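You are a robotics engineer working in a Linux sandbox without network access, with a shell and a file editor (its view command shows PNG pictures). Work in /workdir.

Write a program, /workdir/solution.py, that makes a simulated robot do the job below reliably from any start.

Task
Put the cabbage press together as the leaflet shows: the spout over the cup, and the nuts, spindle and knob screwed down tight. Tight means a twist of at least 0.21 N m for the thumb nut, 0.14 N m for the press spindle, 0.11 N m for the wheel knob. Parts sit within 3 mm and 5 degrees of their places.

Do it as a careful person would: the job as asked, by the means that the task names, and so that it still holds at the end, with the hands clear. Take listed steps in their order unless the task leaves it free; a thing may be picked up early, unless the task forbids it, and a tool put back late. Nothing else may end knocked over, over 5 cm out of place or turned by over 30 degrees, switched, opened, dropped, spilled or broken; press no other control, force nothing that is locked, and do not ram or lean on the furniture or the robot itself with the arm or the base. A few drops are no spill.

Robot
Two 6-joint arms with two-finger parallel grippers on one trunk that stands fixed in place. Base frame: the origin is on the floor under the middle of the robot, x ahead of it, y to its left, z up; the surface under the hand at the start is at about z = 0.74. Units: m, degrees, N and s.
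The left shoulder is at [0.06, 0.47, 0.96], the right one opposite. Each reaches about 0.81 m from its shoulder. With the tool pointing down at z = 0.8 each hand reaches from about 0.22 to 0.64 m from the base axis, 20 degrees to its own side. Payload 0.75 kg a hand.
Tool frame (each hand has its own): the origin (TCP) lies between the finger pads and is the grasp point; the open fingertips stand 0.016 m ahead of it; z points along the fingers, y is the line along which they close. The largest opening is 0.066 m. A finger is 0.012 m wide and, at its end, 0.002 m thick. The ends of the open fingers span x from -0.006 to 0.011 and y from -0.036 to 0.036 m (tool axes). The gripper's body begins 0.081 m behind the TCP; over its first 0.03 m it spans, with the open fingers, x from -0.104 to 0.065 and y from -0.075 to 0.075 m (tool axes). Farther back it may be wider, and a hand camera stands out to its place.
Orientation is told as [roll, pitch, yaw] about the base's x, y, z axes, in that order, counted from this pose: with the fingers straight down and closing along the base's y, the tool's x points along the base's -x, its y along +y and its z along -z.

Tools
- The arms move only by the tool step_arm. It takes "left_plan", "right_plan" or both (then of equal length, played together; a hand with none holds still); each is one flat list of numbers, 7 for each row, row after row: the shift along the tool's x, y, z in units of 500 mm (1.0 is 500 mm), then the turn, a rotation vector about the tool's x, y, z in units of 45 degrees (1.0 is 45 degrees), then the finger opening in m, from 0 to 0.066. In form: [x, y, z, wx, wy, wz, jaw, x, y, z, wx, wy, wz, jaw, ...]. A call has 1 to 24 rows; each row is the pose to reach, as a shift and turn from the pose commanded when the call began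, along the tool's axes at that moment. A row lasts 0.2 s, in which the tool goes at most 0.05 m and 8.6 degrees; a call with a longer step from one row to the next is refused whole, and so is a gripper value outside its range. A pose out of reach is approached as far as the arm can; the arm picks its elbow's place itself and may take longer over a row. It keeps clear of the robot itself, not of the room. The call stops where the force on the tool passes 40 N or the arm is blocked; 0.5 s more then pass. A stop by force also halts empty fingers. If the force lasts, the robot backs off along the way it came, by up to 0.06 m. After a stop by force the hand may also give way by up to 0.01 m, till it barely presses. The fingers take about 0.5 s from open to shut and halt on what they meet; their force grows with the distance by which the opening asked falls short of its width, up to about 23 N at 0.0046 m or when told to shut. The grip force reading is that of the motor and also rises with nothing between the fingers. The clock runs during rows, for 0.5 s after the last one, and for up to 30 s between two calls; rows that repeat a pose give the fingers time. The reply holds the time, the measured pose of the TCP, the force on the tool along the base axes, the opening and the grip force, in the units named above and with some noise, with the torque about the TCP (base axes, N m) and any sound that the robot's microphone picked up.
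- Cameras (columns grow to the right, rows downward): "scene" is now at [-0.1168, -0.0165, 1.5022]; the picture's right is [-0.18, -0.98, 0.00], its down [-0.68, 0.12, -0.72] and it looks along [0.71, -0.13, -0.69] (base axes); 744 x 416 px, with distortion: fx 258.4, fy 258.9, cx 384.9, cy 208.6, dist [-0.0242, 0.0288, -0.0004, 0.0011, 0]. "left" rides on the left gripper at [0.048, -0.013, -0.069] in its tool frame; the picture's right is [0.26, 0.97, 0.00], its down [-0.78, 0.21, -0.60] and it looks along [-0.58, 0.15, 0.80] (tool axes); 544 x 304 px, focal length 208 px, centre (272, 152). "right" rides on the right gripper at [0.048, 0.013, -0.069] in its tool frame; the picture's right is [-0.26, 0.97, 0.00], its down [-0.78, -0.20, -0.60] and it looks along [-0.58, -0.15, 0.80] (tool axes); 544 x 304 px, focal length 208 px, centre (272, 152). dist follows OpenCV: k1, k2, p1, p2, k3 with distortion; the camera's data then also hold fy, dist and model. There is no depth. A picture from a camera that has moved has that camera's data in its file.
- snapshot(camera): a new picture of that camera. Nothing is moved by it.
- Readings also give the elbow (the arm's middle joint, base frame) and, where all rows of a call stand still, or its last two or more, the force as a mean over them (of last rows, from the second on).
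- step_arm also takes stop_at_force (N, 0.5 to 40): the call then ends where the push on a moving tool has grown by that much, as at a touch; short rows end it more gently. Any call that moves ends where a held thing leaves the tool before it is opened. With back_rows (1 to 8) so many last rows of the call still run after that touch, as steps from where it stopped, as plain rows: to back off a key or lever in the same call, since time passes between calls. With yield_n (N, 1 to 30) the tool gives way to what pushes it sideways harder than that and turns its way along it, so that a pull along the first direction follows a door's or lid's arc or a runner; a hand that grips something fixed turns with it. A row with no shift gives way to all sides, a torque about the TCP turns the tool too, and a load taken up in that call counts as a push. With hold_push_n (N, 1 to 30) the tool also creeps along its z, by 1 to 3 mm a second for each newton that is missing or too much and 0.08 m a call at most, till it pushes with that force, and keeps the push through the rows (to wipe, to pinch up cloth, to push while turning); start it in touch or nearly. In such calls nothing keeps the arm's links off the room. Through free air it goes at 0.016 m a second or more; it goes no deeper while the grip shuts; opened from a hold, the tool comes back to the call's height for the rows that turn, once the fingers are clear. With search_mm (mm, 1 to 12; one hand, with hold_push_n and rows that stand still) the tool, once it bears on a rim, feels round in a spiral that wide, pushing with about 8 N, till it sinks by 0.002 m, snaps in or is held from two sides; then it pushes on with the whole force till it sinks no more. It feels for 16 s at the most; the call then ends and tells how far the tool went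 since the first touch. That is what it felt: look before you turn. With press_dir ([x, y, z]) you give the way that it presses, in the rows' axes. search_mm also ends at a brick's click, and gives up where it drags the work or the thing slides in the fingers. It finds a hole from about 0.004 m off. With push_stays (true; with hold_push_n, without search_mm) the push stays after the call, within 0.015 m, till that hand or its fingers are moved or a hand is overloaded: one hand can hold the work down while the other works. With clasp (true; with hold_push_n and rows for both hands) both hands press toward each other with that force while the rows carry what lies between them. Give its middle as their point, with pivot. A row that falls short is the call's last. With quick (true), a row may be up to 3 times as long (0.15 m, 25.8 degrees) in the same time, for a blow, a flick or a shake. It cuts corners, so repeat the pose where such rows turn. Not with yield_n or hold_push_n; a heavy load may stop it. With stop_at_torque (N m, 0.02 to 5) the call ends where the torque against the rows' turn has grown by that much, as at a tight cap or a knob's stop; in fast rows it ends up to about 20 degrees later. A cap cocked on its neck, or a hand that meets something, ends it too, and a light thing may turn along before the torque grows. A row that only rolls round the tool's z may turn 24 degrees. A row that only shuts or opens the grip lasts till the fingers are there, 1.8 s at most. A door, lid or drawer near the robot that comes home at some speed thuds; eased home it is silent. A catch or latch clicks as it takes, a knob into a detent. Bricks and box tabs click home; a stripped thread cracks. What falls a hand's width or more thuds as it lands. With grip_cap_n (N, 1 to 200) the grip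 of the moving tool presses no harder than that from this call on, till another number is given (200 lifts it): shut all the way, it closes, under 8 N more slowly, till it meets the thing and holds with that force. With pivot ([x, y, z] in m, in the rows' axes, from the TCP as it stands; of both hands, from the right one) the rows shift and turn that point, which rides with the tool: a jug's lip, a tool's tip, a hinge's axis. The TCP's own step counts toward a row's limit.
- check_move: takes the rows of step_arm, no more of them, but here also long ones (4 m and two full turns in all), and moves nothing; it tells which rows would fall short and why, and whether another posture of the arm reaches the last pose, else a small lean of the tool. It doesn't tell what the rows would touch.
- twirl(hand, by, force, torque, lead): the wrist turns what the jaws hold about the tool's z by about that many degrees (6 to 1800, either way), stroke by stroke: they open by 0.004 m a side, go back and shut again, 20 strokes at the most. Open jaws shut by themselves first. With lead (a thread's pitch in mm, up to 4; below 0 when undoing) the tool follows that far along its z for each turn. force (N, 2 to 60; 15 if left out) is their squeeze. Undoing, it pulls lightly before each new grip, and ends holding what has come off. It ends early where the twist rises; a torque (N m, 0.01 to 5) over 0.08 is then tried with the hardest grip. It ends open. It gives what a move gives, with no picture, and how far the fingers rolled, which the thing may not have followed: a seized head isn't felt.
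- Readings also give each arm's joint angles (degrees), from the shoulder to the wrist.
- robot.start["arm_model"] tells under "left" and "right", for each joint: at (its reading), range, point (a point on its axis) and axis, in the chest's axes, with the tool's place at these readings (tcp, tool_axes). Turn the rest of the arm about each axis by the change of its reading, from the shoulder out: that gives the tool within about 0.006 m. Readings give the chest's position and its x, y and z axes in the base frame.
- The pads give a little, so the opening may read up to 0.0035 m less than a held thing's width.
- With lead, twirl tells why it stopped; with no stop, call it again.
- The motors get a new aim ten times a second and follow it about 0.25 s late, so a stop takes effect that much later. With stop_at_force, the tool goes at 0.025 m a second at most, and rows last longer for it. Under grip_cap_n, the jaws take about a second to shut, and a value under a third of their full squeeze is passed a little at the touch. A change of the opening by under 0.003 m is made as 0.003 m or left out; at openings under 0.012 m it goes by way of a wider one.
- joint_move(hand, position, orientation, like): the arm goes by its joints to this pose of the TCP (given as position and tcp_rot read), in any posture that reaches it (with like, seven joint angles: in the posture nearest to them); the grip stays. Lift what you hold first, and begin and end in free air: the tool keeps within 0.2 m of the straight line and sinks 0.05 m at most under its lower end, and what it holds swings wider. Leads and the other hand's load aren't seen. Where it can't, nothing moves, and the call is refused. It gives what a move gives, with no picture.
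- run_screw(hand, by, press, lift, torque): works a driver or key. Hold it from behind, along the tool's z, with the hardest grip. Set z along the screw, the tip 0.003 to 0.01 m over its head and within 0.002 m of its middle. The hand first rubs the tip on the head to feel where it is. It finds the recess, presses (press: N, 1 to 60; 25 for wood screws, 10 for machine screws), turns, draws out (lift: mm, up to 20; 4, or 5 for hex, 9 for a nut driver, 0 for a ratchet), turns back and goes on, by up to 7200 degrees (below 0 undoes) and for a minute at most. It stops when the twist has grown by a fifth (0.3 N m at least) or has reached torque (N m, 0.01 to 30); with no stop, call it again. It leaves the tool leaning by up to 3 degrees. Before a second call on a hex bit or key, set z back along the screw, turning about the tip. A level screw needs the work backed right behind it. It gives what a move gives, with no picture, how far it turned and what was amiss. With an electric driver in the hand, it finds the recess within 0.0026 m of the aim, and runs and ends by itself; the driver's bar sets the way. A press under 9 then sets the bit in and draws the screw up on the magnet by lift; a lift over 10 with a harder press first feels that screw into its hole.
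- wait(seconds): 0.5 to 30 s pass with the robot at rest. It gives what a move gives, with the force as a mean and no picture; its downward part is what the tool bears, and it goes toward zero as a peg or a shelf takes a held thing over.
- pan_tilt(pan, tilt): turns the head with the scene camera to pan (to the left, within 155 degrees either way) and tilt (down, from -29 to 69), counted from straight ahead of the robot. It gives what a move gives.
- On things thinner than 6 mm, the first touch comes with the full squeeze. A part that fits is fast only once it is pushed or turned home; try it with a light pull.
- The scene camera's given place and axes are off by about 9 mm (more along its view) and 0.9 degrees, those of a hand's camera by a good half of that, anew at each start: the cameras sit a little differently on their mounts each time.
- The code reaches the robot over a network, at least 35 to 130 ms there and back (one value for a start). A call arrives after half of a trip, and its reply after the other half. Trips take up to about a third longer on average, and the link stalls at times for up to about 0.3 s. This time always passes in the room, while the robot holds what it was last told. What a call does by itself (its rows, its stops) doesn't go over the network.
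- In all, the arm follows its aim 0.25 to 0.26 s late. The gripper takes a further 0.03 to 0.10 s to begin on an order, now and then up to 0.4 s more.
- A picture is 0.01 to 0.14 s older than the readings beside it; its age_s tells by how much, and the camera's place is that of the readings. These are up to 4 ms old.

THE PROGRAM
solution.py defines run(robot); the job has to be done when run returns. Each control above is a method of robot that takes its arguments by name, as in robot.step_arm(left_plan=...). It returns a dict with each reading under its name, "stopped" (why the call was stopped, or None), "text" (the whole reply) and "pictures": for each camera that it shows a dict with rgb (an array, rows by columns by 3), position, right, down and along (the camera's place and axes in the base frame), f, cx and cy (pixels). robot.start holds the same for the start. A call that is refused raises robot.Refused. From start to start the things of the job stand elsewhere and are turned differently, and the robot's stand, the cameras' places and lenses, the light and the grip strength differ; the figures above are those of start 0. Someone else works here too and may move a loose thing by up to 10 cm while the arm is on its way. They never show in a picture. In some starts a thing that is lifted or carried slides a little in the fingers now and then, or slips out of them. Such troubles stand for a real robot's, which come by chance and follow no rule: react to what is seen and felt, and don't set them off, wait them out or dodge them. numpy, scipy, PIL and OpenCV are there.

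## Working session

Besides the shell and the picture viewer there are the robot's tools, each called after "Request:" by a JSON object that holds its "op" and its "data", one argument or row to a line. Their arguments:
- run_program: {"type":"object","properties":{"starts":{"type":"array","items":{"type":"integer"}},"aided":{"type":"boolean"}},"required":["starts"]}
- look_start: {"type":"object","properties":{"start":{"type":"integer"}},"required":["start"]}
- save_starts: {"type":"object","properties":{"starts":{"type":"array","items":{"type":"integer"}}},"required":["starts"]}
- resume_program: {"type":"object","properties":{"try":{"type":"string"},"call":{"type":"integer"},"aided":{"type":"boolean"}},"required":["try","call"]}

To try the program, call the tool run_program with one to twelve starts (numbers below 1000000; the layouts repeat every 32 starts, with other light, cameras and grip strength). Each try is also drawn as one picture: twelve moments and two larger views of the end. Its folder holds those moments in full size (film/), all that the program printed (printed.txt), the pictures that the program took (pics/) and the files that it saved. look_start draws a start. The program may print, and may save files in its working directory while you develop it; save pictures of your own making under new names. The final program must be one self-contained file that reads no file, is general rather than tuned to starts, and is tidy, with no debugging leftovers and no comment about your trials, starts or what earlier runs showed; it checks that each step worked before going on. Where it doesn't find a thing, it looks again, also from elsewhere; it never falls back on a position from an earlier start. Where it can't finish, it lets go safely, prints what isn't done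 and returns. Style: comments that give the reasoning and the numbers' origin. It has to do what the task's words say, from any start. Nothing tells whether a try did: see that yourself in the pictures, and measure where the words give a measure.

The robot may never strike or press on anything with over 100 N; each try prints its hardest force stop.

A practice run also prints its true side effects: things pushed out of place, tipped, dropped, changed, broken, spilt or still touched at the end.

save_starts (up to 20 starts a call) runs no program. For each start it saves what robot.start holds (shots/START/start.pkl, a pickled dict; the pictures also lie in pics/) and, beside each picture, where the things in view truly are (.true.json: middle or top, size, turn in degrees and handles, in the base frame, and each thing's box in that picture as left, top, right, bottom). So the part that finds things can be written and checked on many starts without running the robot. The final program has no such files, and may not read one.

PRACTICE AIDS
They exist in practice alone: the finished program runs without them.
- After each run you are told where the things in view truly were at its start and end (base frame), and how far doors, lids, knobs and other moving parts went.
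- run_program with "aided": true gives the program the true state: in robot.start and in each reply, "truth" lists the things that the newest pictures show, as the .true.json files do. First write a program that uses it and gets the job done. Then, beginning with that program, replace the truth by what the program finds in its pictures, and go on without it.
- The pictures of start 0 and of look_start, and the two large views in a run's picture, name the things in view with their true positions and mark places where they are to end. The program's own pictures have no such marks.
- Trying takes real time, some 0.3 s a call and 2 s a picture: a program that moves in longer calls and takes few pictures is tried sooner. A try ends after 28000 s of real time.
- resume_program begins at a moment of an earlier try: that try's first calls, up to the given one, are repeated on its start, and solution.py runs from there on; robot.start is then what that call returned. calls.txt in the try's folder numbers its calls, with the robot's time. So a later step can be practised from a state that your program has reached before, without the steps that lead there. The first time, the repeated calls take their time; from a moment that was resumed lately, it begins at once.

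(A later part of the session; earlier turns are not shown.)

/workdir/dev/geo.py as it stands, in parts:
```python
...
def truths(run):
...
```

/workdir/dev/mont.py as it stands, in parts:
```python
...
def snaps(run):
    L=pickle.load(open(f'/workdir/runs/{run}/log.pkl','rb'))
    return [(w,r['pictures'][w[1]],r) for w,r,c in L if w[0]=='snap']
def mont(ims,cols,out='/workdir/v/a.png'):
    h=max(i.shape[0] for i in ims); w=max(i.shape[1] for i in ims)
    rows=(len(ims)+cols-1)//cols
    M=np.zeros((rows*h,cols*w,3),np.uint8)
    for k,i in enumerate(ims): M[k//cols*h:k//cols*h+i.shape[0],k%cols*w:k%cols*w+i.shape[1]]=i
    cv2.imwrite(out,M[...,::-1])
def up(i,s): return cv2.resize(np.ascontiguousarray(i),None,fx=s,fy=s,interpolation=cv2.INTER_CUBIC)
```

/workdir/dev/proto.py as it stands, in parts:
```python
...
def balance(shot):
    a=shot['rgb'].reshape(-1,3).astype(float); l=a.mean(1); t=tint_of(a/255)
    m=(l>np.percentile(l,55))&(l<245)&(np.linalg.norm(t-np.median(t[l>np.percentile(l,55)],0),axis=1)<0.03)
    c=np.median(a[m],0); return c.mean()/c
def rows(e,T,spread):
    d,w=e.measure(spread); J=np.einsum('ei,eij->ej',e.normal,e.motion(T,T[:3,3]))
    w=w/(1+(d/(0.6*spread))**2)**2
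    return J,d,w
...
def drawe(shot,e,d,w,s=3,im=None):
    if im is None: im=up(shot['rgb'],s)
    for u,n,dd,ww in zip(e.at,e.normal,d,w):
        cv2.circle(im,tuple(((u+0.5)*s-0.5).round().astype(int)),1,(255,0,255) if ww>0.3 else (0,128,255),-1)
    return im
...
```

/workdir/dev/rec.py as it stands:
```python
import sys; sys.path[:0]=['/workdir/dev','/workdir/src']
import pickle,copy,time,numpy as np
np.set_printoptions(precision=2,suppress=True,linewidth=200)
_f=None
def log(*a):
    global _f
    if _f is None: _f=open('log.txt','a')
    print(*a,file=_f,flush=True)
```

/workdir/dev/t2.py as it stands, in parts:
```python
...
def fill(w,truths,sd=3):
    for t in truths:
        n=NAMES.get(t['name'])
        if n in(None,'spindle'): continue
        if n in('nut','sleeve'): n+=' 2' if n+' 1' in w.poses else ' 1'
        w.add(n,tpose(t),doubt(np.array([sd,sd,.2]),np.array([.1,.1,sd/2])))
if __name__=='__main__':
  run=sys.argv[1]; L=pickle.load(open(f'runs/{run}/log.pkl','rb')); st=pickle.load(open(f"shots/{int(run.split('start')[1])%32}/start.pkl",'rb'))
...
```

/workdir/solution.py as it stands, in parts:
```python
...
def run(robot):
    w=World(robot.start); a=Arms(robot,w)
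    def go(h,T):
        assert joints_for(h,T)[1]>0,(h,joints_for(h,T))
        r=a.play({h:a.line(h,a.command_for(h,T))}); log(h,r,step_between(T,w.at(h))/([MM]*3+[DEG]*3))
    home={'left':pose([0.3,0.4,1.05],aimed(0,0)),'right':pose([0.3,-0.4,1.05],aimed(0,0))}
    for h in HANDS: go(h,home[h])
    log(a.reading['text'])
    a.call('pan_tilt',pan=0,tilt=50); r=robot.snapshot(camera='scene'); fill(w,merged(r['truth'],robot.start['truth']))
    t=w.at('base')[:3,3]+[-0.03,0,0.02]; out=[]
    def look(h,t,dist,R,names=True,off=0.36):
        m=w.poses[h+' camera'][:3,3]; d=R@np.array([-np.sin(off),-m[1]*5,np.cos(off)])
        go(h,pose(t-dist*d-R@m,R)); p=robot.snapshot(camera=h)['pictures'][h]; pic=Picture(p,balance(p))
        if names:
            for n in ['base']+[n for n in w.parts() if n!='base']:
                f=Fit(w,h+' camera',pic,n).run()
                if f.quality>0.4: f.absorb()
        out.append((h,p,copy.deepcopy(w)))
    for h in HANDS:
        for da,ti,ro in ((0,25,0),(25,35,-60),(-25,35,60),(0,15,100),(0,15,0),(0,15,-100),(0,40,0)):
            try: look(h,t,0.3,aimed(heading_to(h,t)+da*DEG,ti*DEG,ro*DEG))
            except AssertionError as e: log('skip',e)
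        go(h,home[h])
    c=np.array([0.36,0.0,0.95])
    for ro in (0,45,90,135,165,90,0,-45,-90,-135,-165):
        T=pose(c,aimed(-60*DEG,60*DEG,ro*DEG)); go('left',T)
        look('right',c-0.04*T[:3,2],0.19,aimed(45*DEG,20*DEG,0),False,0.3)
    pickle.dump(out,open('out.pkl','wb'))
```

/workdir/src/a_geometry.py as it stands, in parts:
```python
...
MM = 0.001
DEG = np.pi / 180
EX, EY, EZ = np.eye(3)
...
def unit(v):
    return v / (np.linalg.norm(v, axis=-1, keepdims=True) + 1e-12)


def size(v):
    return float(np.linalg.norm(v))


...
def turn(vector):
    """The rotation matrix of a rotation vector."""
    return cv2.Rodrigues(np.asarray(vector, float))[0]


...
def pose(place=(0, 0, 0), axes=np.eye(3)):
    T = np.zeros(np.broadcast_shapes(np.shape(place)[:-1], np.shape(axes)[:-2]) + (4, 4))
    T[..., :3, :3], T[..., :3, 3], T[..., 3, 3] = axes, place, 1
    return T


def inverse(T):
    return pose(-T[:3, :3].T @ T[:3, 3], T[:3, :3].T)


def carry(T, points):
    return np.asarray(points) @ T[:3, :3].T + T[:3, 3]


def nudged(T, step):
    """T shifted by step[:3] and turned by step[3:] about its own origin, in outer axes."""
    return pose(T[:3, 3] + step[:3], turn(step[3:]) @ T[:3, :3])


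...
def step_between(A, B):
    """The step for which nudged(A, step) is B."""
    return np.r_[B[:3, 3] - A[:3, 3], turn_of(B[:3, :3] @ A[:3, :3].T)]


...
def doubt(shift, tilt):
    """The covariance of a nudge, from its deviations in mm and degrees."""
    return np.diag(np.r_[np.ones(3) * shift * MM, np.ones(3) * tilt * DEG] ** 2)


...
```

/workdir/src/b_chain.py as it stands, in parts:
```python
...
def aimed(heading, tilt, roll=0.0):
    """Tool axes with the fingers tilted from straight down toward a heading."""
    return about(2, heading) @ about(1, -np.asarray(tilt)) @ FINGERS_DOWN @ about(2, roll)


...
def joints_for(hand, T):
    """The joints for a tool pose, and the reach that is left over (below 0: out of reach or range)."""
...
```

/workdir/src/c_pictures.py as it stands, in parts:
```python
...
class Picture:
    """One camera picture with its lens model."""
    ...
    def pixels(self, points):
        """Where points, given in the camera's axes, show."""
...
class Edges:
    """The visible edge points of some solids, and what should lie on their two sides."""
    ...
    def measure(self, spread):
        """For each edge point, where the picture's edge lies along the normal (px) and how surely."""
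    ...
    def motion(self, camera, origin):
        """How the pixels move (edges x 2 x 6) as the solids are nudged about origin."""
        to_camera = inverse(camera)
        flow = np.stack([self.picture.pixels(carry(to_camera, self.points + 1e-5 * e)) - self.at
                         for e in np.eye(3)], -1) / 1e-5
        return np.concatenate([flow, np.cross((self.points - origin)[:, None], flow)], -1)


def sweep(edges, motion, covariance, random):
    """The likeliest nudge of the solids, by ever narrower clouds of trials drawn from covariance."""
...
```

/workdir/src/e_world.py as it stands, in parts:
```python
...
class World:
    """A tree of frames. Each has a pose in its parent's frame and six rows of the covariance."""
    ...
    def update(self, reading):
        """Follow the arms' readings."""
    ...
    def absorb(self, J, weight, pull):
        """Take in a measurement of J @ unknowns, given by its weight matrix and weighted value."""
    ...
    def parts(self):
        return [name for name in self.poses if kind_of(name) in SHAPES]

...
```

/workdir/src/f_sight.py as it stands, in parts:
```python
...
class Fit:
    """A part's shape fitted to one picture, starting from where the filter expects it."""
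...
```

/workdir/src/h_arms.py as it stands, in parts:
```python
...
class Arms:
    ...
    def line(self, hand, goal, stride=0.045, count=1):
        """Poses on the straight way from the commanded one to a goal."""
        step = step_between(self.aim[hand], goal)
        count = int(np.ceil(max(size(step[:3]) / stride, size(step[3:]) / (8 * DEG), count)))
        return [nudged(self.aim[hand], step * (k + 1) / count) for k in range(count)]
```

```bash
cd /workdir; sed -i 's/c=np.array(\[0.36,0.0,0.95\])/c=np.array([0.42,0.0,0.96])/; s/aimed(-60\*DEG,60\*DEG,ro\*DEG)/aimed(-53*DEG,35*DEG,ro*DEG)/; s/aimed(45\*DEG,20\*DEG,0)/aimed(48*DEG,35*DEG,0)/; s/135,165,90,0,-45,-90,-135,-165/135,160,90,0,-45,-90,-135,-160/' solution.py; python3 - <<'E'
import sys; sys.path.insert(0,'/workdir/dev')
from rec import *
from h_arms import *
c=np.array([0.42,0.0,0.96]); T=pose(c,aimed(-53*DEG,35*DEG,160*DEG)); print(joints_for('left',T))
R=aimed(48*DEG,35*DEG,0); m=np.array([.048,.013,-.069]); off=.3; d=R@np.array([-np.sin(off),-m[1]*5,np.cos(off)]); P=pose(c-0.04*T[:3,2]-0.19*d-R@m,R); print(P,joints_for('right',P))
E
cat runs/012_start14/log.txt | tail -18
```

```text
(array([-0.92,  0.47,  1.37, -0.01,  0.7 ,  2.81]), array(0.1))
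[[-0.55 -0.74  0.38  0.36]
 [-0.61  0.67  0.43 -0.04]
 [-0.57  0.   -0.82  1.08]
 [ 0.    0.    0.    1.  ]] (array([ 1.  ,  0.19,  1.38, -0.12,  0.97,  0.2 ]), array(0.1))
chest axes: [[1.0, 0.0, 0.0], [0.0, 1.0, 0.0], [0.0, 0.0, 1.0]]
head pan, tilt: [-8.1, 54.7]
left None [-1.573  3.153  0.748  0.084  0.34   0.567]
left None [ 0.498  3.709 -0.066  0.414 -0.039 -0.081]
left None [-4.886 -3.129 -0.032 -0.424  0.567  0.116]
left None [-0.933  1.033 -0.294 -0.414  0.319 -0.048]
left None [ 2.928  1.228 -2.889  0.259  0.591 -0.027]
left None [ 0.026  4.247  0.963  0.226  0.012 -0.248]
skip ('left', (array([-0.814,  0.041,  2.377,  0.506,  0.03 , -0.523]), array(-0.267)))
left None [ 1.28  -3.047 -0.391 -0.762 -0.269  0.158]
right None [ 0.491 -4.648 -1.881 -0.396  0.306 -0.615]
right None [-3.871  0.714  0.853  0.038  0.564 -0.203]
right None [ 2.398 -4.56   1.063 -0.448 -0.49   0.038]
skip ('right', (array([ 1.016,  1.035,  0.196, -0.025,  1.65 ,  1.837]), array(-0.006)))
right None [-1.521 -0.348 -0.594 -0.404  0.154 -0.154]
right None [-1.817  1.449  1.032 -0.012  0.414 -0.177]
skip ('right', (array([ 0.932,  0.242,  2.044, -0.055,  0.159,  0.064]), array(-0.138)))
right None [ 0.565  2.468  0.259  0.576 -0.242  0.699]
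```

```bash
cd /workdir; sed -i 's/c-0.04\*T\[:3,2\],0.19/c-0.03*T[:3,2],0.235/' solution.py
```

```text
(no output)
```

Request:
{"op": "run_program", "data": {
  "starts": [14],
  "aided": true
}}

```text
start 14: the program ran to its end; ended at 89 s after 61 calls; force stops 0; side effects: none; picture: runs/013_start14/film.png
truly, at the start (base frame, m): juice cup middle [0.313, 0.199, 0.753], turned -102.0 degrees; juice pan middle [0.356, 0.321, 0.755], turned 3.0 degrees; slatted press basket middle [0.558, 0.307, 0.771], turned 52.0 degrees; press plunger middle [0.319, -0.117, 0.772], turned -30.0 degrees; column sleeve middle [0.578, -0.108, 0.812], turned -91.0 degrees; column sleeve middle [0.576, -0.163, 0.812], turned -91.0 degrees; cross beam middle [0.512, -0.173, 0.748], turned -89.0 degrees; hand wheel middle [0.387, -0.245, 0.747], turned -101.0 degrees; thumb nut middle [0.295, -0.222, 0.747], turned 55.0 degrees; thumb nut middle [0.263, 0.019, 0.747], turned 86.0 degrees; press spindle middle [0.372, -0.263, 0.761], turned 30.0 degrees; wheel knob middle [0.483, 0.418, 0.751], turned -54.0 degrees; press base middle [0.469, 0.06, 0.823], turned -90.0 degrees; peg board middle [0.576, -0.168, 0.758], turned -91.0 degrees
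truly, at the end (base frame, m): juice cup middle [0.313, 0.199, 0.753], turned -102.0 degrees; juice pan middle [0.356, 0.321, 0.755], turned 3.0 degrees; slatted press basket middle [0.558, 0.307, 0.771], turned 52.0 degrees; press plunger middle [0.319, -0.117, 0.772], turned -30.0 degrees; column sleeve middle [0.578, -0.108, 0.812], turned -91.0 degrees; column sleeve middle [0.576, -0.163, 0.812], turned -91.0 degrees; cross beam middle [0.512, -0.173, 0.748], turned -89.0 degrees; hand wheel middle [0.387, -0.245, 0.747], turned -101.0 degrees; thumb nut middle [0.295, -0.222, 0.747], turned 55.0 degrees; thumb nut middle [0.263, 0.019, 0.747], turned 86.0 degrees; press spindle middle [0.372, -0.263, 0.761], turned 30.0 degrees; wheel knob middle [0.483, 0.418, 0.751], turned -54.0 degrees; press base middle [0.469, 0.06, 0.823], turned -90.0 degrees; peg board middle [0.576, -0.168, 0.758], turned -91.0 degrees; press leaflet middle [0.748, 0.161, 0.873], turned -90.0 degrees
```

```bash
cd /workdir; cat > dev/t3.py <<'E'
import sys; sys.path.insert(0,'/workdir/dev')
from rec import *
from h_arms import *
from proto import mont,up
O=pickle.load(open('runs/013_start14/out.pkl','rb'))[-11:]
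ims=[]
for k in (0,2,8,4):
    h,p,w=O[k]; pic=Picture(p); C=inverse(w.at('right camera'))@w.at('left')
    s=4; im=up((255*(p['rgb']/255.)**0.6).astype(np.uint8),s)
    P=lambda q:tuple(((pic.pixels(carry(C,np.array(q,float)*MM))+.5)*s).astype(int))
    for y in(-33,33):
        for z in range(-80,21,20): cv2.line(im,P((-20,y,z)),P((20,y,z)),(255,0,255),1)
        cv2.line(im,P((0,y,-80)),P((0,y,16)),(0,255,0),1)
        cv2.line(im,P((-6,y,16)),P((6,y,16)),(255,255,0),1)
    ims.append(im[20*s:180*s,170*s:370*s])
mont(ims,2)
E
python3 dev/t3.py
```

```text
(no output)
```

View /workdir/v/a.png

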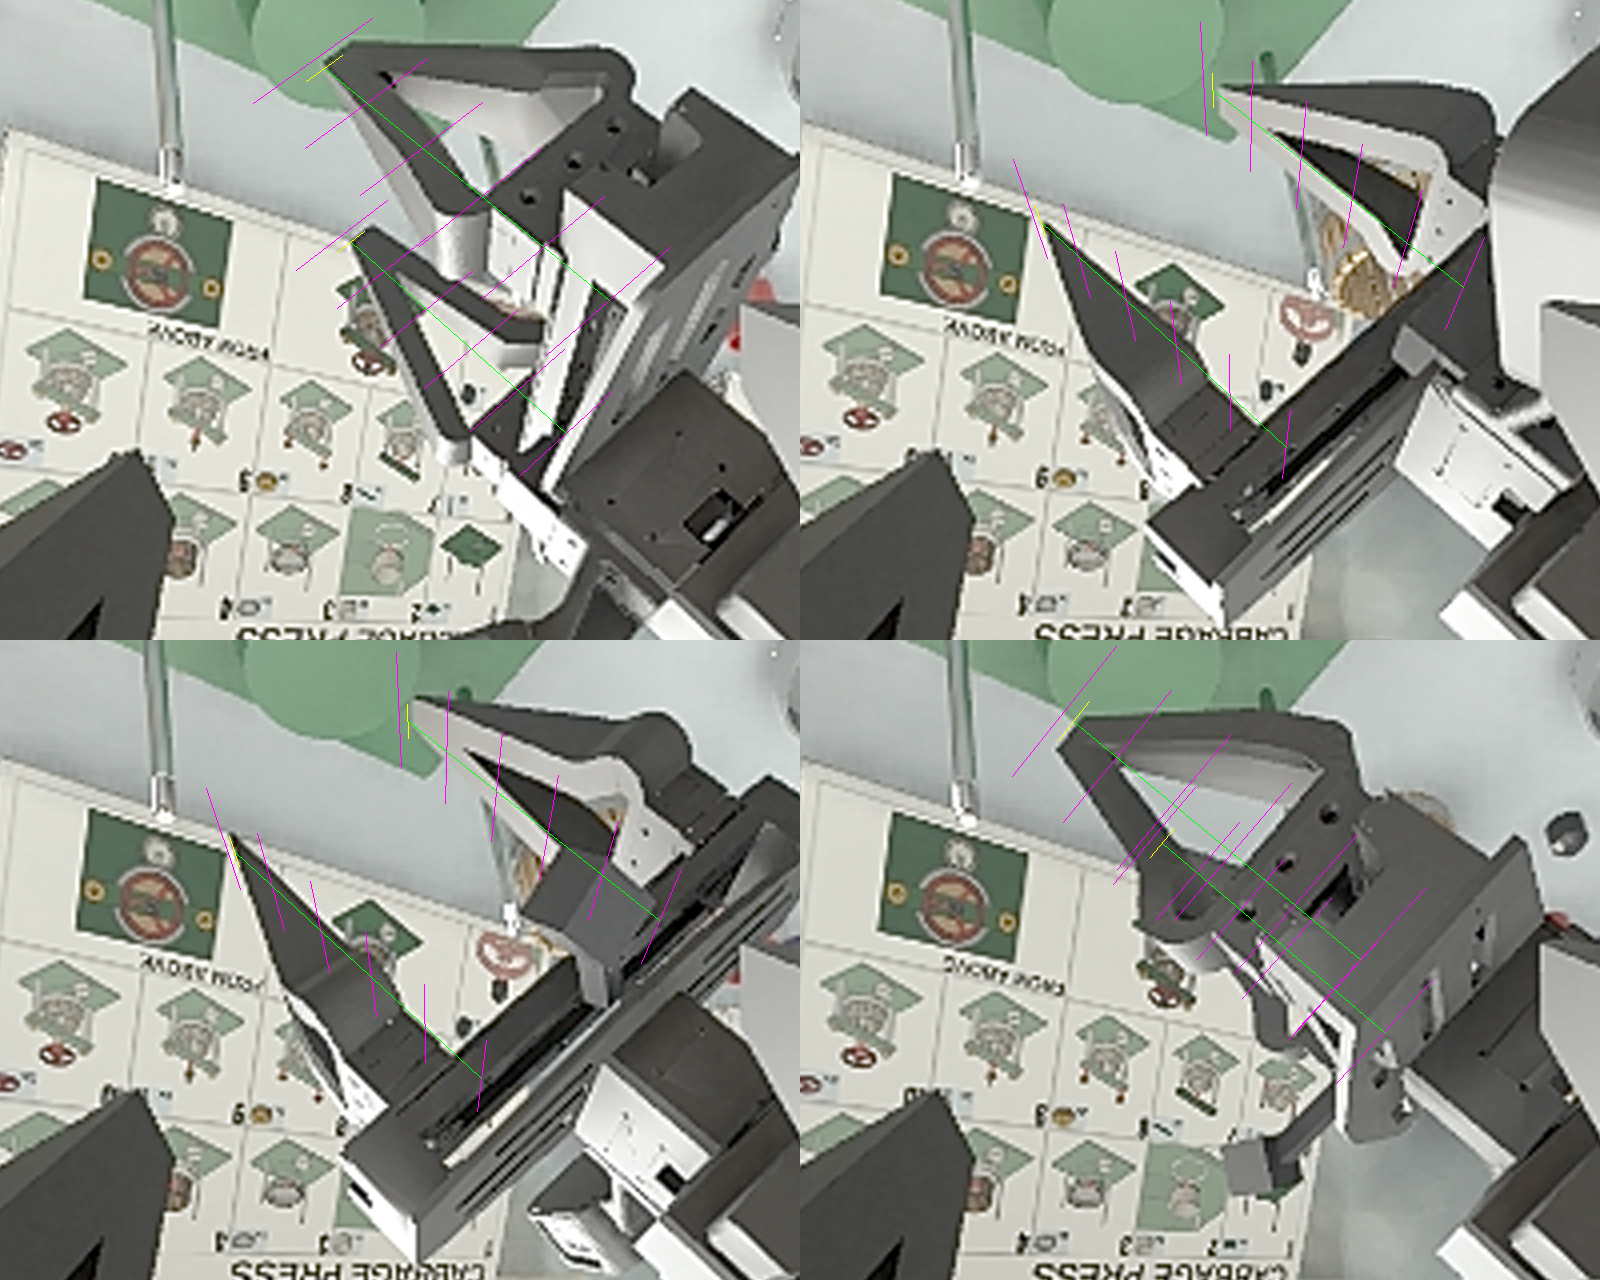

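```bash
cd /workdir; cat > dev/t3.py <<'E'
import sys; sys.path.insert(0,'/workdir/dev')
from rec import *
from h_arms import *
from proto import mont,up
O=pickle.load(open('runs/013_start14/out.pkl','rb'))[-11:]
def rect(k,axis,val,ra=(-65,65),rz=(-100,30),s=4):
    h,p,w=O[k]; pic=Picture(p); C=inverse(w.at('right camera'))@w.at('left'); e=inverse(C)[:3,3]/MM
    a,z=np.meshgrid(np.arange(ra[0],ra[1],1/s),np.arange(rz[1],rz[0],-1/s)); Q=np.stack([a,0*a+val,z] if axis=='y' else [0*a+val,a,z],-1)
    u=pic.pixels(carry(C,Q*MM)).astype(np.float32); im=cv2.remap((255*(p['rgb']/255.)**0.6).astype(np.uint8),u[...,0],u[...,1],cv2.INTER_CUBIC)
    g=im.copy()
    for t in range(-200,200,10):
        c=(0,255,255) if t==0 else (255,0,255)
        cv2.line(g,(int((t-ra[0])*s),0),(int((t-ra[0])*s),2000),c); cv2.line(g,(0,int((rz[1]-t)*s)),(2000,int((rz[1]-t)*s)),c)
    im=cv2.addWeighted(im,.7,g,.3,0); cv2.putText(im,f'{k} {axis}={val} eye{e.round(0)}',(3,15),0,.5,(255,0,0),2); return im
if __name__=='__main__': mont([rect(0,'y',33),rect(0,'y',-33),rect(4,'y',-33),rect(10,'y',-33),rect(2,'x',0),rect(8,'x',0)],3)
E
python3 dev/t3.py
```

```text
(no output)
```

View /workdir/v/a.png

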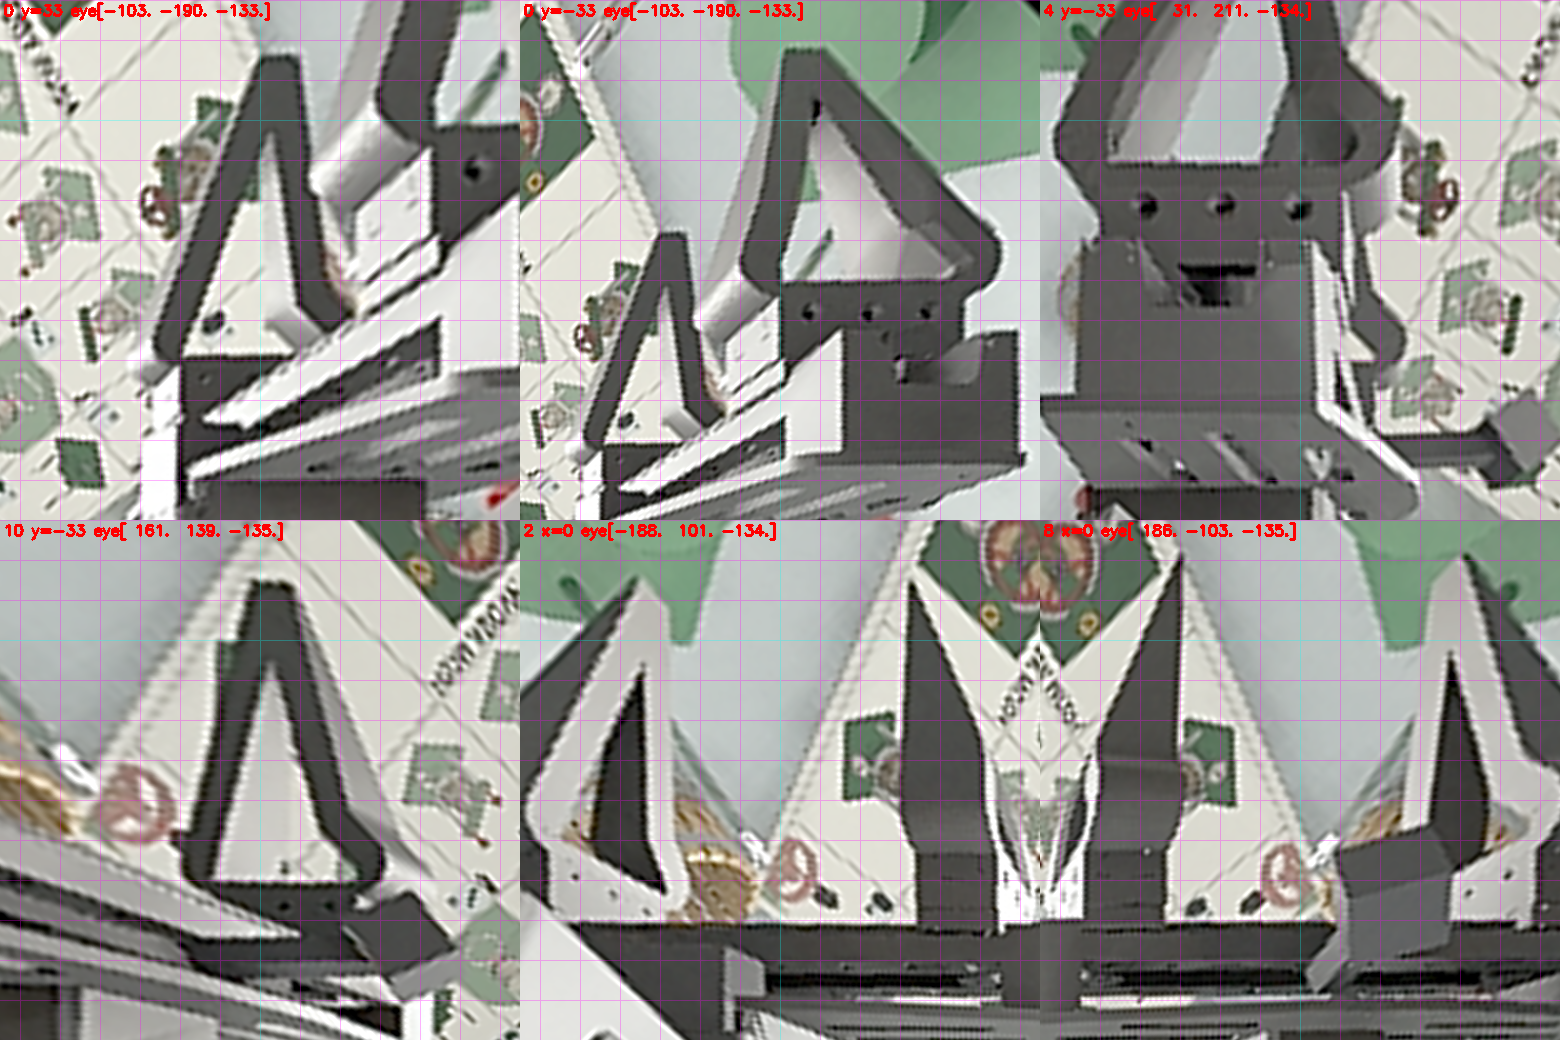

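```bash
cd /workdir; cat >> src/a_geometry.py <<'E'


class Wedge:
    """The solid between two level rectangles, each given as (x0, x1, y0, y1, z) in mm."""

    def __init__(self, stuff, foot, tip, edges=True):
        self.stuff, self.frame = stuff, np.eye(4)
        foot, tip = (np.array([(x0, y0, z), (x1, y0, z), (x1, y1, z), (x0, y1, z)]) * MM
                     for x0, x1, y0, y1, z in (foot, tip))
        self.lines = [*zip(foot, tip), *zip(tip, np.roll(tip, 1, 0))] if edges else []
        self.normals = np.vstack([unit(np.cross(np.roll(foot, -1, 0) - foot, tip - foot)), -EZ, EZ])
        self.levels = (self.normals * np.vstack([foot, foot[0], tip[0]])).sum(1)
        self.corners = foot, tip

    def outline(self, eye, spacing):
        for p, q in self.lines:
            n = int(np.clip(size(q - p) / spacing, 1, 25))
            yield p + np.outer((np.arange(n) + 1) / (n + 1), q - p), np.tile(unit(q - p), (n, 1))

    def cast(self, eye, rays):
        closing = rays @ self.normals.T
        way = (self.levels - self.normals @ eye) / np.where(np.abs(closing) < 1e-9, 1e-9, closing)
        enter, far = np.where(closing < 0, way, -np.inf), np.where(closing >= 0, way, np.inf).min(1)
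        near = enter.max(1)
        return np.where((near < far) & (near > 0), near, np.inf), enter.argmax(1)

    def distance(self, points):
        return (points @ self.normals.T - self.levels).max(-1)
E
cat > dev/calw.py <<'E'
import sys; sys.path.insert(0,'/workdir/dev')
from rec import *
from t2 import *
out=[]
for run in ('009_start39','009_start33','009_start2'):
  L=pickle.load(open(f'runs/{run}/log.pkl','rb')); st=pickle.load(open(f"shots/{int(run.split('start')[1])%32}/start.pkl",'rb'))
  w=World(st); fill(w,geo.truths(run),0.5); S=[]
  for k,(what,r,c) in enumerate(L):
    if 'left_position' in r: w.update(r)
    if what[0]=='snap' and what[1]!='scene' and what[2]!='leaflet':
        p=r['pictures'][what[1]]; pic=Picture(p,balance(p)); S.append((what[1],p,dict(w.opening)))
        for n in ['base']+[n for n in w.parts() if n!='base']:
            f=Fit(w,what[1]+' camera',pic,n).run()
            if f.quality>0.45: f.absorb()
  for h in HANDS: out.append((run,h,w.poses[h+' camera'],w.cov[w.rows[h+' camera'],w.rows[h+' camera']],[(p,o[h]) for hh,p,o in S if hh==h][::4]))
pickle.dump(out,open('mounts.pkl','wb'))
E
cat > dev/fing.py <<'E'
import sys; sys.path.insert(0,'/workdir/dev')
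from rec import *
from t2 import *
from scipy.optimize import least_squares
M=pickle.load(open('mounts.pkl','rb')); O=pickle.load(open('runs/013_start14/out.pkl','rb')); w=O[-1][2]
for h in HANDS: M.append(('013',h,w.poses[h+' camera'],w.cov[w.rows[h+' camera'],w.rows[h+' camera']],[(p,0.066) for hh,p,_ in O[:12] if hh==h]))
S=snaps=__import__('mont').snaps('007_start12'); st=pickle.load(open('shots/12/start.pkl','rb')); w0=World(st)
L=pickle.load(open('runs/007_start12/log.pkl','rb')); op=[L[i-1][1]['right_gripper_width'] for i,(a,r,c) in enumerate(L) if a[0]=='snap']; print(op)
M.append(('007','right',w0.poses['right camera'],doubt(4.5,.5),[(S[3][1],op[3]),(S[5][1],op[5])]))
# params: xc, tip z, tip half-width, tip inner y, tip thickness, foot steep side, foot flat side, foot inner y, foot outer y
g=np.array([2.5,15.5,5.5,0,2,14,19,1,20.]); g0=g.copy()
def fingers(g,o):
    wd=Wedge('finger',(-g[6],g[5],g[7],g[8],-25),(-g[2],g[2],g[3],g[3]+g[4],g[1])); b=Wedge('finger',(-30,30,2,23,-60),(-g[6]-1,g[5]+1,g[7],g[8]+1,-25),False)
    F=[pose((g[0]*MM,s*o/2,0),turn((s<0)*np.pi*EZ)) for s in(1,-1)]
    return [(wd,f) for f in F],[(b,f) for f in F]
views=[(i,Picture(p,balance(p)),o,p) for i,m in enumerate(M) for p,o in m[4]]; cams=[m[2] for m in M]; pri=[(m[2],m[3]+doubt(.4,.1)) for m in M]
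for h,p,ww in O[-11:]:
    views.append((len(cams),Picture(p,balance(p)),0.066,p)); cams.append(inverse(ww.at('left'))@ww.at('right camera')); pri.append((cams[-1],doubt(1,.05)))
i=len(M)-1
for c in(pri[i][1],pri[i][1]/10):
    v=[v for v in views if v[0]==i][1]; e=Edges(v[1],cams[i],*fingers(g,v[2]),5); cams[i]=nudged(cams[i],-sweep(e,e.motion(cams[i],cams[i][:3,3]),c,np.random.default_rng(0)))
for it,spread in enumerate((4,4,3,3,2,2,1.5,1.5,1.2,1.2)):
    N=9+6*len(cams); H=np.zeros((N,N)); b=np.zeros(N); ims=[]
    for i,pic,o,p in views:
        own,oth=fingers(g,o); e=Edges(pic,cams[i],own,oth,4); d,s=e.measure(spread); wt=s/(1+(d/(0.6*spread))**2)**2/4
        m=np.einsum('ei,eij->ej',e.normal,e.motion(cams[i],cams[i][:3,3])); J=np.zeros((len(e),N)); J[:,9+6*i:15+6*i]=-m
        for k in range(9):
            own2=fingers(g+np.eye(9)[k],o)[0]
            for j in range(len(e)):
                ln=(e.lines[j]-1)%8; P=carry(own[e.owners[j]][1],np.array(own[0][0].lines[ln])); P2=carry(own2[e.owners[j]][1],np.array(own2[0][0].lines[ln]))
                t=size(e.points[j]-P[0])/size(P[1]-P[0]); J[j,k]=m[j,:3]@((P2-P)[0]*(1-t)+(P2-P)[1]*t)
        H+=J.T@(J*wt[:,None]); b+=J.T@(wt*d); ims.append((p,e,d,wt*4))
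    H[:9,:9]+=np.eye(9)*.25; b[:9]+=.25*(g0-g)
    for i,(T,c) in enumerate(pri): W=np.linalg.inv(c); H[9+6*i:15+6*i,9+6*i:15+6*i]+=W; b[9+6*i:15+6*i]+=W@step_between(cams[i],T)
    x=np.linalg.solve(H,b); g+=x[:9]; cams=[nudged(T,x[9+6*i:15+6*i]) for i,T in enumerate(cams)]
    if it%3==0: print(g,np.mean([i[3].mean() for i in ims]))
print(np.sqrt(np.diag(np.linalg.inv(H)))[:9])
for i,(T,c) in enumerate(pri): print(i,step_between(T,cams[i])/([MM]*3+[DEG]*3))
mont([drawe(*ims[k],2)[120:520,150:950] for k in(0,8,20,len(ims)-13,len(ims)-12)]+[drawe(*ims[-11],4)[100:500,600:1400]],2)
E
export OMP_NUM_THREADS=1 OPENBLAS_NUM_THREADS=1; python3 dev/calw.py; time python3 dev/fing.py
```

```text
Traceback (most recent call last):
  File "/workdir/dev/calw.py", line 13, in <module>
    f=Fit(w,what[1]+' camera',pic,n).run()
      ~~~^^^^^^^^^^^^^^^^^^^^^^^^^^^
  File "/workdir/src/f_sight.py", line 13, in __init__
    self.camera, self.expected = world.at(eye), world.at(name)
                                                ~~~~~~~~^^^^^^
  File "/workdir/src/e_world.py", line 60, in at
    return np.eye(4) if name is None else self.at(self.parents[name]) @ self.poses[name]
                                                  ~~~~~~~~~~~~^^^^^^
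KeyError: 'base'
Traceback (most recent call last):
  File "/workdir/dev/fing.py", line 5, in <module>
    M=pickle.load(open('mounts.pkl','rb')); O=pickle.load(open('runs/013_start14/out.pkl','rb')); w=O[-1][2]
                  ~~~~^^^^^^^^^^^^^^^^^^^
FileNotFoundError: [Errno 2] No such file or directory: 'mounts.pkl'

real	0m0.642s
user	0m0.518s
sys	0m0.080s
```

View /workdir/v/a.png

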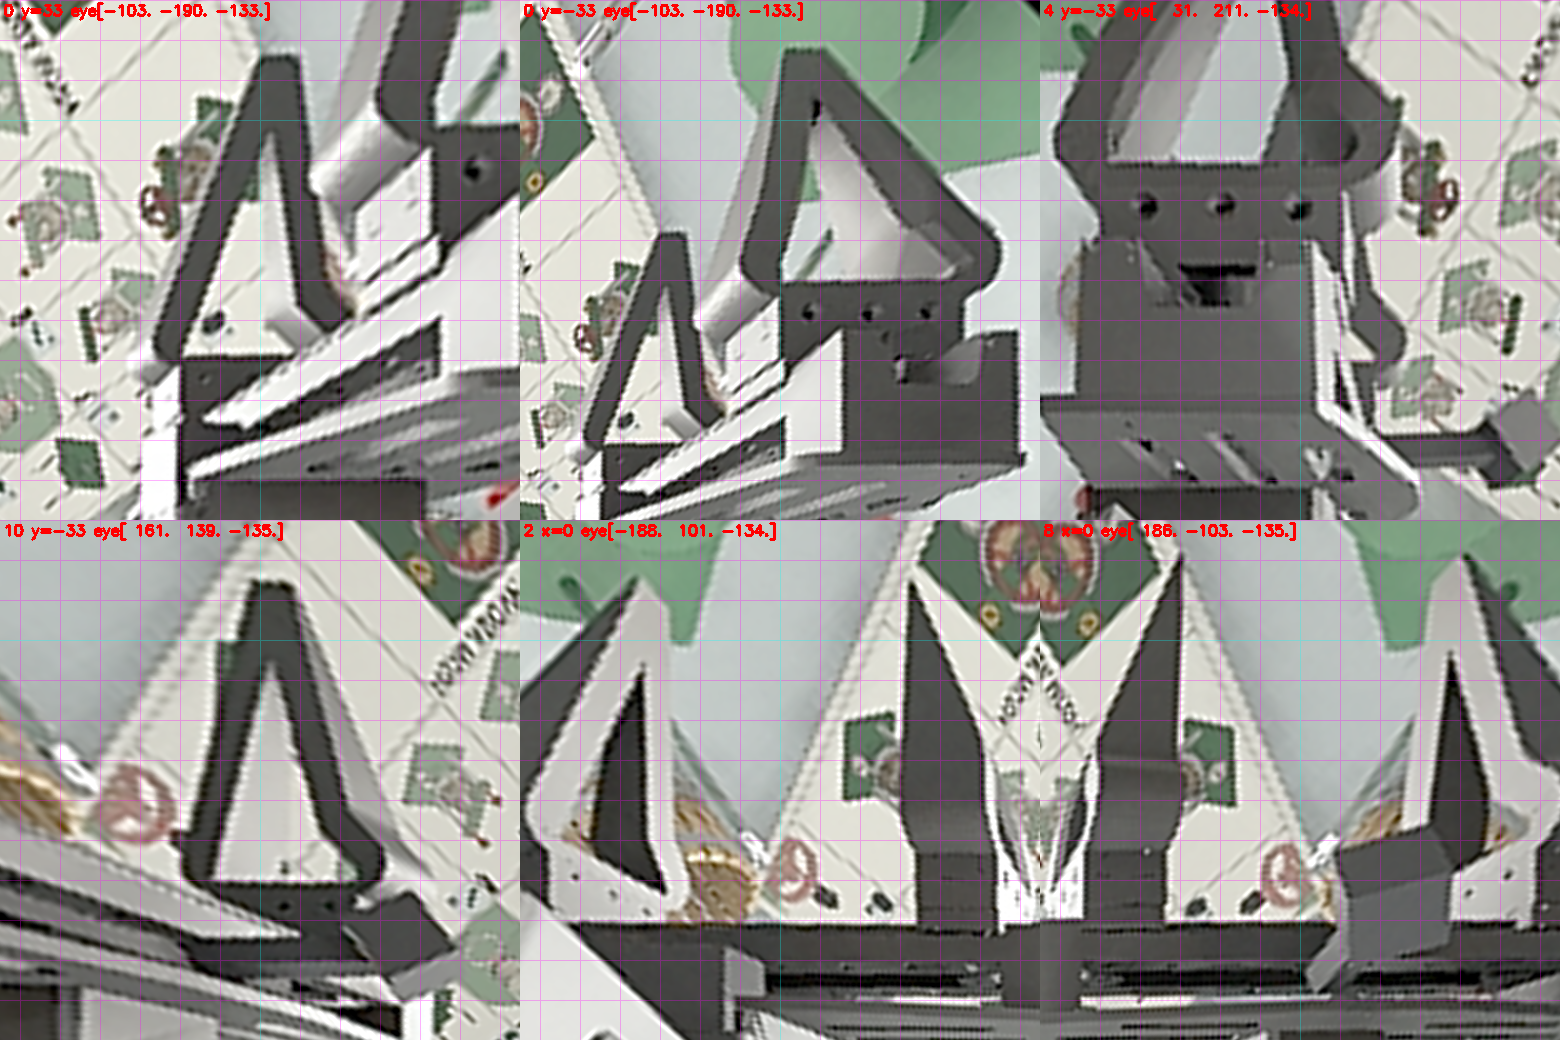

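```bash
cd /workdir; sed -i "s/fill(w,geo.truths(run),0.5)/fill(w,merged(__import__('lay').things(int(run.split('start')[1])%32),geo.truths(run)),0.5)/" dev/calw.py; export OMP_NUM_THREADS=1 OPENBLAS_NUM_THREADS=1; python3 dev/calw.py; time python3 dev/fing.py
```

```text
Traceback (most recent call last):
  File "/workdir/dev/fing.py", line 8, in <module>
    L=pickle.load(open('runs/007_start12/log.pkl','rb')); op=[L[i-1][1]['right_gripper_width'] for i,(a,r,c) in enumerate(L) if a[0]=='snap']; print(op)
                                                              ~~~~~~~~~^^^^^^^^^^^^^^^^^^^^^^^
KeyError: 'right_gripper_width'

real	0m0.466s
user	0m0.373s
sys	0m0.080s
```

```bash
cd /workdir; sed -i "s/op=\[L\[i-1\]\[1\]\['right_gripper_width'\]/op=[L[i-1][1].get('right_gripper_width')/" dev/fing.py; export OMP_NUM_THREADS=1 OPENBLAS_NUM_THREADS=1; time python3 dev/fing.py
```

```text
[0.066, 0.066, 0.0, None, 0.0279, None, 0.066, 0.066, 0.066]Traceback (most recent call last):
  File "/workdir/dev/fing.py", line 21, in <module>
    v=[v for v in views if v[0]==i][1]; e=Edges(v[1],cams[i],*fingers(g,v[2]),5); cams[i]=nudged(cams[i],-sweep(e,e.motion(cams[i],cams[i][:3,3]),c,np.random.default_rng(0)))
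                                                              ~~~~~~~^^^^^^^^
  File "/workdir/dev/fing.py", line 14, in fingers
    F=[pose((g[0]*MM,s*o/2,0),turn((s<0)*np.pi*EZ)) for s in(1,-1)]
                     ~^~
TypeError: unsupported operand type(s) for *: 'int' and 'NoneType'

real	0m2.125s
user	0m1.745s
sys	0m0.375s
```

```bash
cd /workdir; sed -i "s/(S\[3\]\[1\],op\[3\]),(S\[5\]\[1\],op\[5\])/(S[3][1],0.0),(S[5][1],0.0279)/" dev/fing.py; export OMP_NUM_THREADS=1 OPENBLAS_NUM_THREADS=1; time python3 dev/fing.py
```

```text
[0.066, 0.066, 0.0, None, 0.0279, None, 0.066, 0.066, 0.066]
[ 2.786 16.147  5.111  0.329  0.895 14.373 19.081  1.183 17.749] 0.41586783990157855
[ 2.925 16.687  5.108  0.609 -0.049 14.301 19.132  2.024 16.915] 0.5966082754564618
[ 3.045 16.532  5.22   0.551 -0.059 14.253 19.052  2.213 17.027] 0.48931953215527435
[ 3.105 16.502  5.28   0.511 -0.046 14.223 18.97   2.261 17.258] 0.4455549361455955
[0.217 0.343 0.066 0.12  0.062 0.133 0.146 0.138 0.316]
0 [-0.171  0.242 -0.182  0.031 -0.007  0.579]
1 [-0.887 -0.654  0.513  0.004 -0.049  0.466]
2 [ 0.28  -0.747 -0.417 -0.002  0.013 -0.516]
3 [-0.4   -0.133 -1.031 -0.047 -0.01   0.88 ]
4 [0.037 0.396 0.625 0.033 0.013 0.486]
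5 [ 0.435  0.577  0.144 -0.083 -0.032  0.956]
6 [ 0.084 -0.064  0.159  0.026 -0.011 -0.001]
7 [ 0.23  -0.078  0.284 -0.081 -0.038  0.316]
8 [ 1.439 -3.234  0.951 -0.19   0.079  0.325]
9 [-0.434  0.42  -0.16  -0.003 -0.002  0.006]
10 [-0.057  0.238  0.078 -0.001 -0.001  0.002]
11 [ 0.079  0.203  0.052 -0.001 -0.     0.003]
12 [-0.056  0.302  0.346 -0.004 -0.002  0.   ]
13 [ 0.567  0.102  0.209 -0.002  0.003  0.004]
14 [ 0.11   0.17   0.01  -0.001  0.001  0.002]
15 [-0.318 -0.158  0.358  0.004 -0.004  0.002]
16 [ 0.289  0.011  0.087  0.001  0.002 -0.002]
17 [-0.261 -0.255 -0.044  0.001 -0.002  0.004]
18 [ 0.215 -0.459  0.128  0.002  0.002  0.005]
19 [ 0.461 -0.501  0.043  0.002  0.003  0.006]
real	0m24.242s
user	0m23.636s
sys	0m0.583s
```

View /workdir/v/a.png

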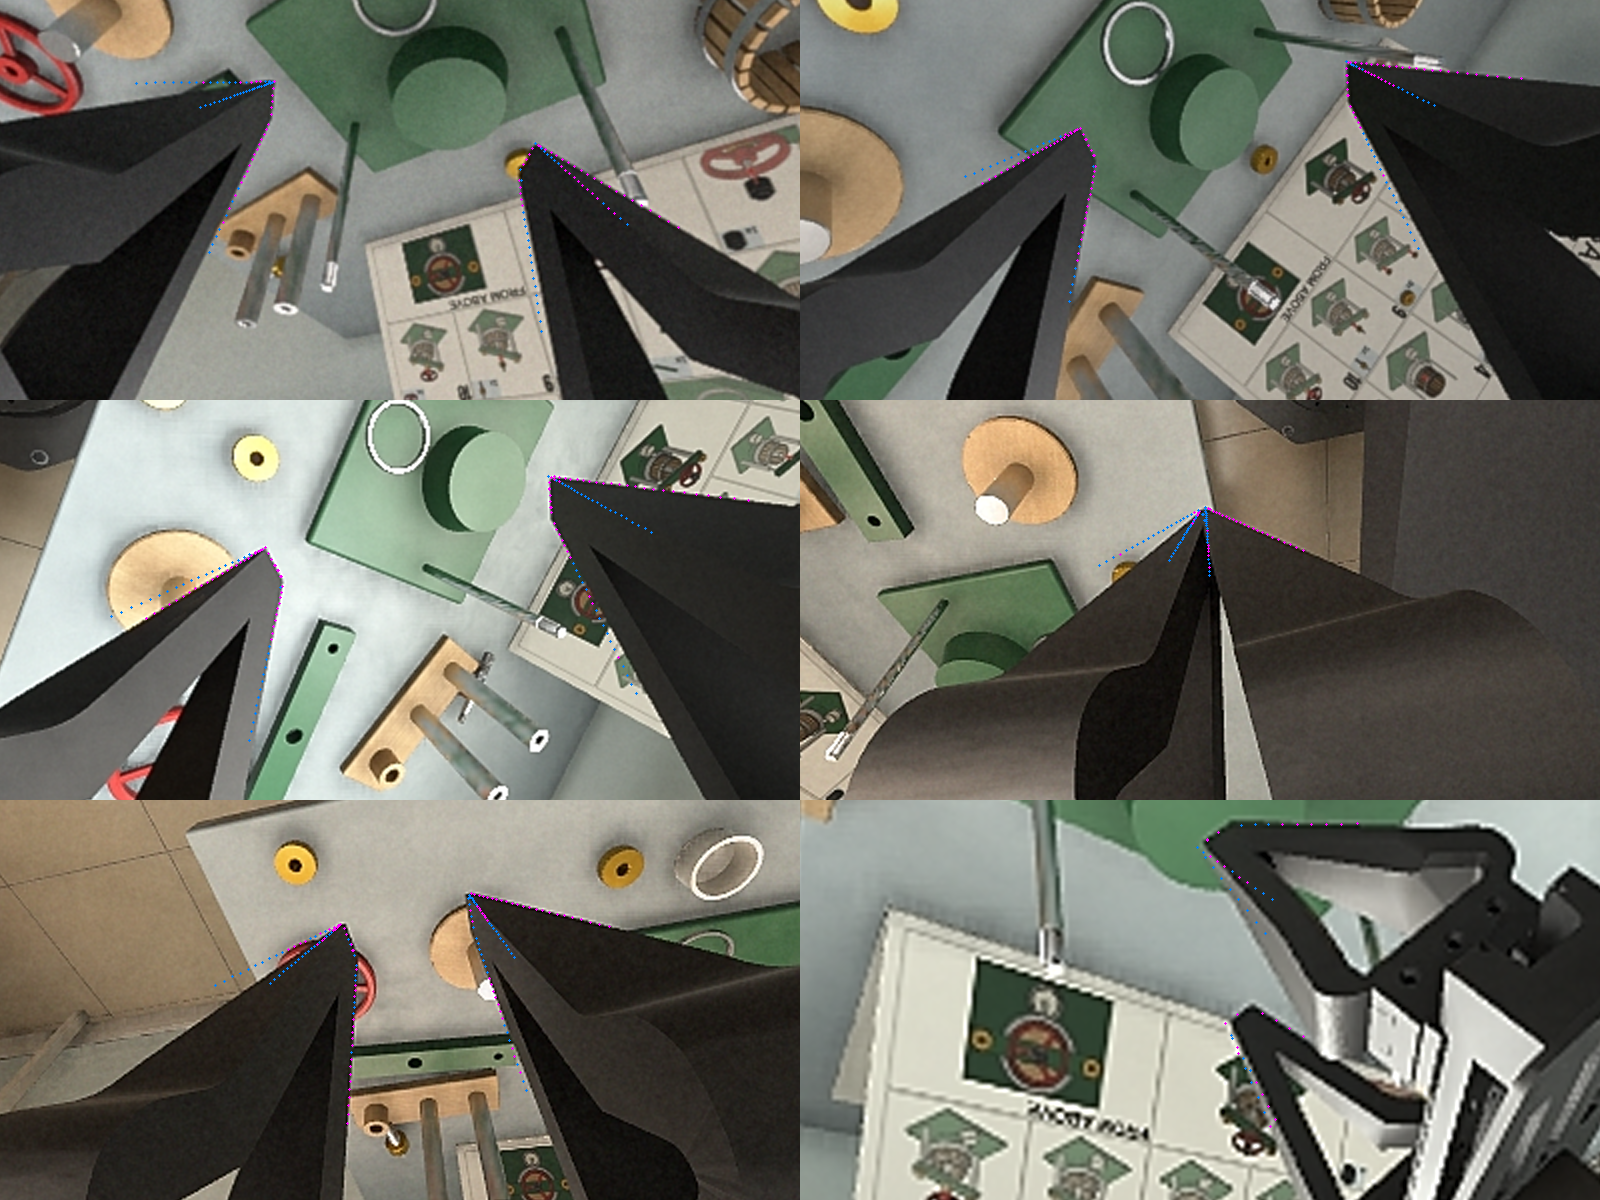

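```bash
cd /workdir; python3 - <<'E'
s=open('dev/fing.py').read()
a=s.index('def fingers'); b=s.index('views=[')
s=s[:a]+'''def fingers(g,o):
    own=[];oth=[]
    for s in(1,-1):
        Y=lambda a,b:sorted((s*a,s*b)); F=pose((g[0]*MM,s*o/2,0))
        own.append((Wedge('finger',(-g[6],g[5],*Y(g[7],g[8]),-25),(-g[2],g[2],*Y(g[3],g[3]+max(g[4],0)+.01),g[1])),F)); oth.append((Wedge('finger',(-30,30,*Y(4,23),-60),(-g[6]-1,g[5]+1,*Y(g[7],g[8]+1),-25),False),F))
    return own,oth
'''+s[b:]
s=s.replace('P2=carry(own2[e.owners[j]][1],np.array(own2[0][0].lines[ln]))','P2=carry(own2[e.owners[j]][1],np.array(own2[e.owners[j]][0].lines[ln]))').replace('np.array(own[0][0].lines[ln])','np.array(own[e.owners[j]][0].lines[ln])').replace('g=np.array([2.5,15.5,5.5,0,2,14,19,1,20.])','g=np.array([3,16.3,5.3,0.3,0.5,14,18,3,18.])').replace('(4,4,3,3,2,2,1.5,1.5,1.2,1.2)','(5,5,4,4,3,3,2,2,1.5,1.2)')
open('dev/fing.py','w').write(s)
E
export OMP_NUM_THREADS=1 OPENBLAS_NUM_THREADS=1; python3 dev/fing.py | head -16
```

```text
[0.066, 0.066, 0.0, None, 0.0279, None, 0.066, 0.066, 0.066]
[ 3.836 15.4    5.205 -0.083  0.076 13.002 18.694  3.251 18.919] 0.6739035496674542
[ 4.034 15.167  5.189 -0.145  0.017 12.713 18.975  3.496 19.331] 0.8202013688118528
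[ 3.865 15.426  5.15  -0.036  0.078 12.763 19.128  3.704 19.722] 0.7517723894210399
[ 3.794 15.523  5.152  0.016  0.084 12.774 19.151  3.767 19.922] 0.6681620388733361
[0.227 0.341 0.063 0.124 0.059 0.166 0.312 0.157 0.313]
0 [-0.443 -0.086 -0.311  0.004 -0.009  0.21 ]
1 [-1.046 -0.893  0.743  0.048 -0.006  0.145]
2 [ 0.601 -0.181 -0.201  0.023 -0.022 -0.187]
3 [-0.299 -0.428 -0.992 -0.019 -0.01   0.579]
4 [-0.075  0.337  0.689  0.016  0.013  0.336]
5 [ 0.404  0.239  0.027 -0.034 -0.012  0.459]
6 [0.08  0.17  0.285 0.013 0.019 0.122]
7 [ 0.228 -0.328  0.242 -0.045  0.011  0.001]
8 [ 2.236 -3.321 -0.297 -0.047  0.141 -0.142]
9 [-0.431  0.546 -0.284 -0.005 -0.001  0.006]
```

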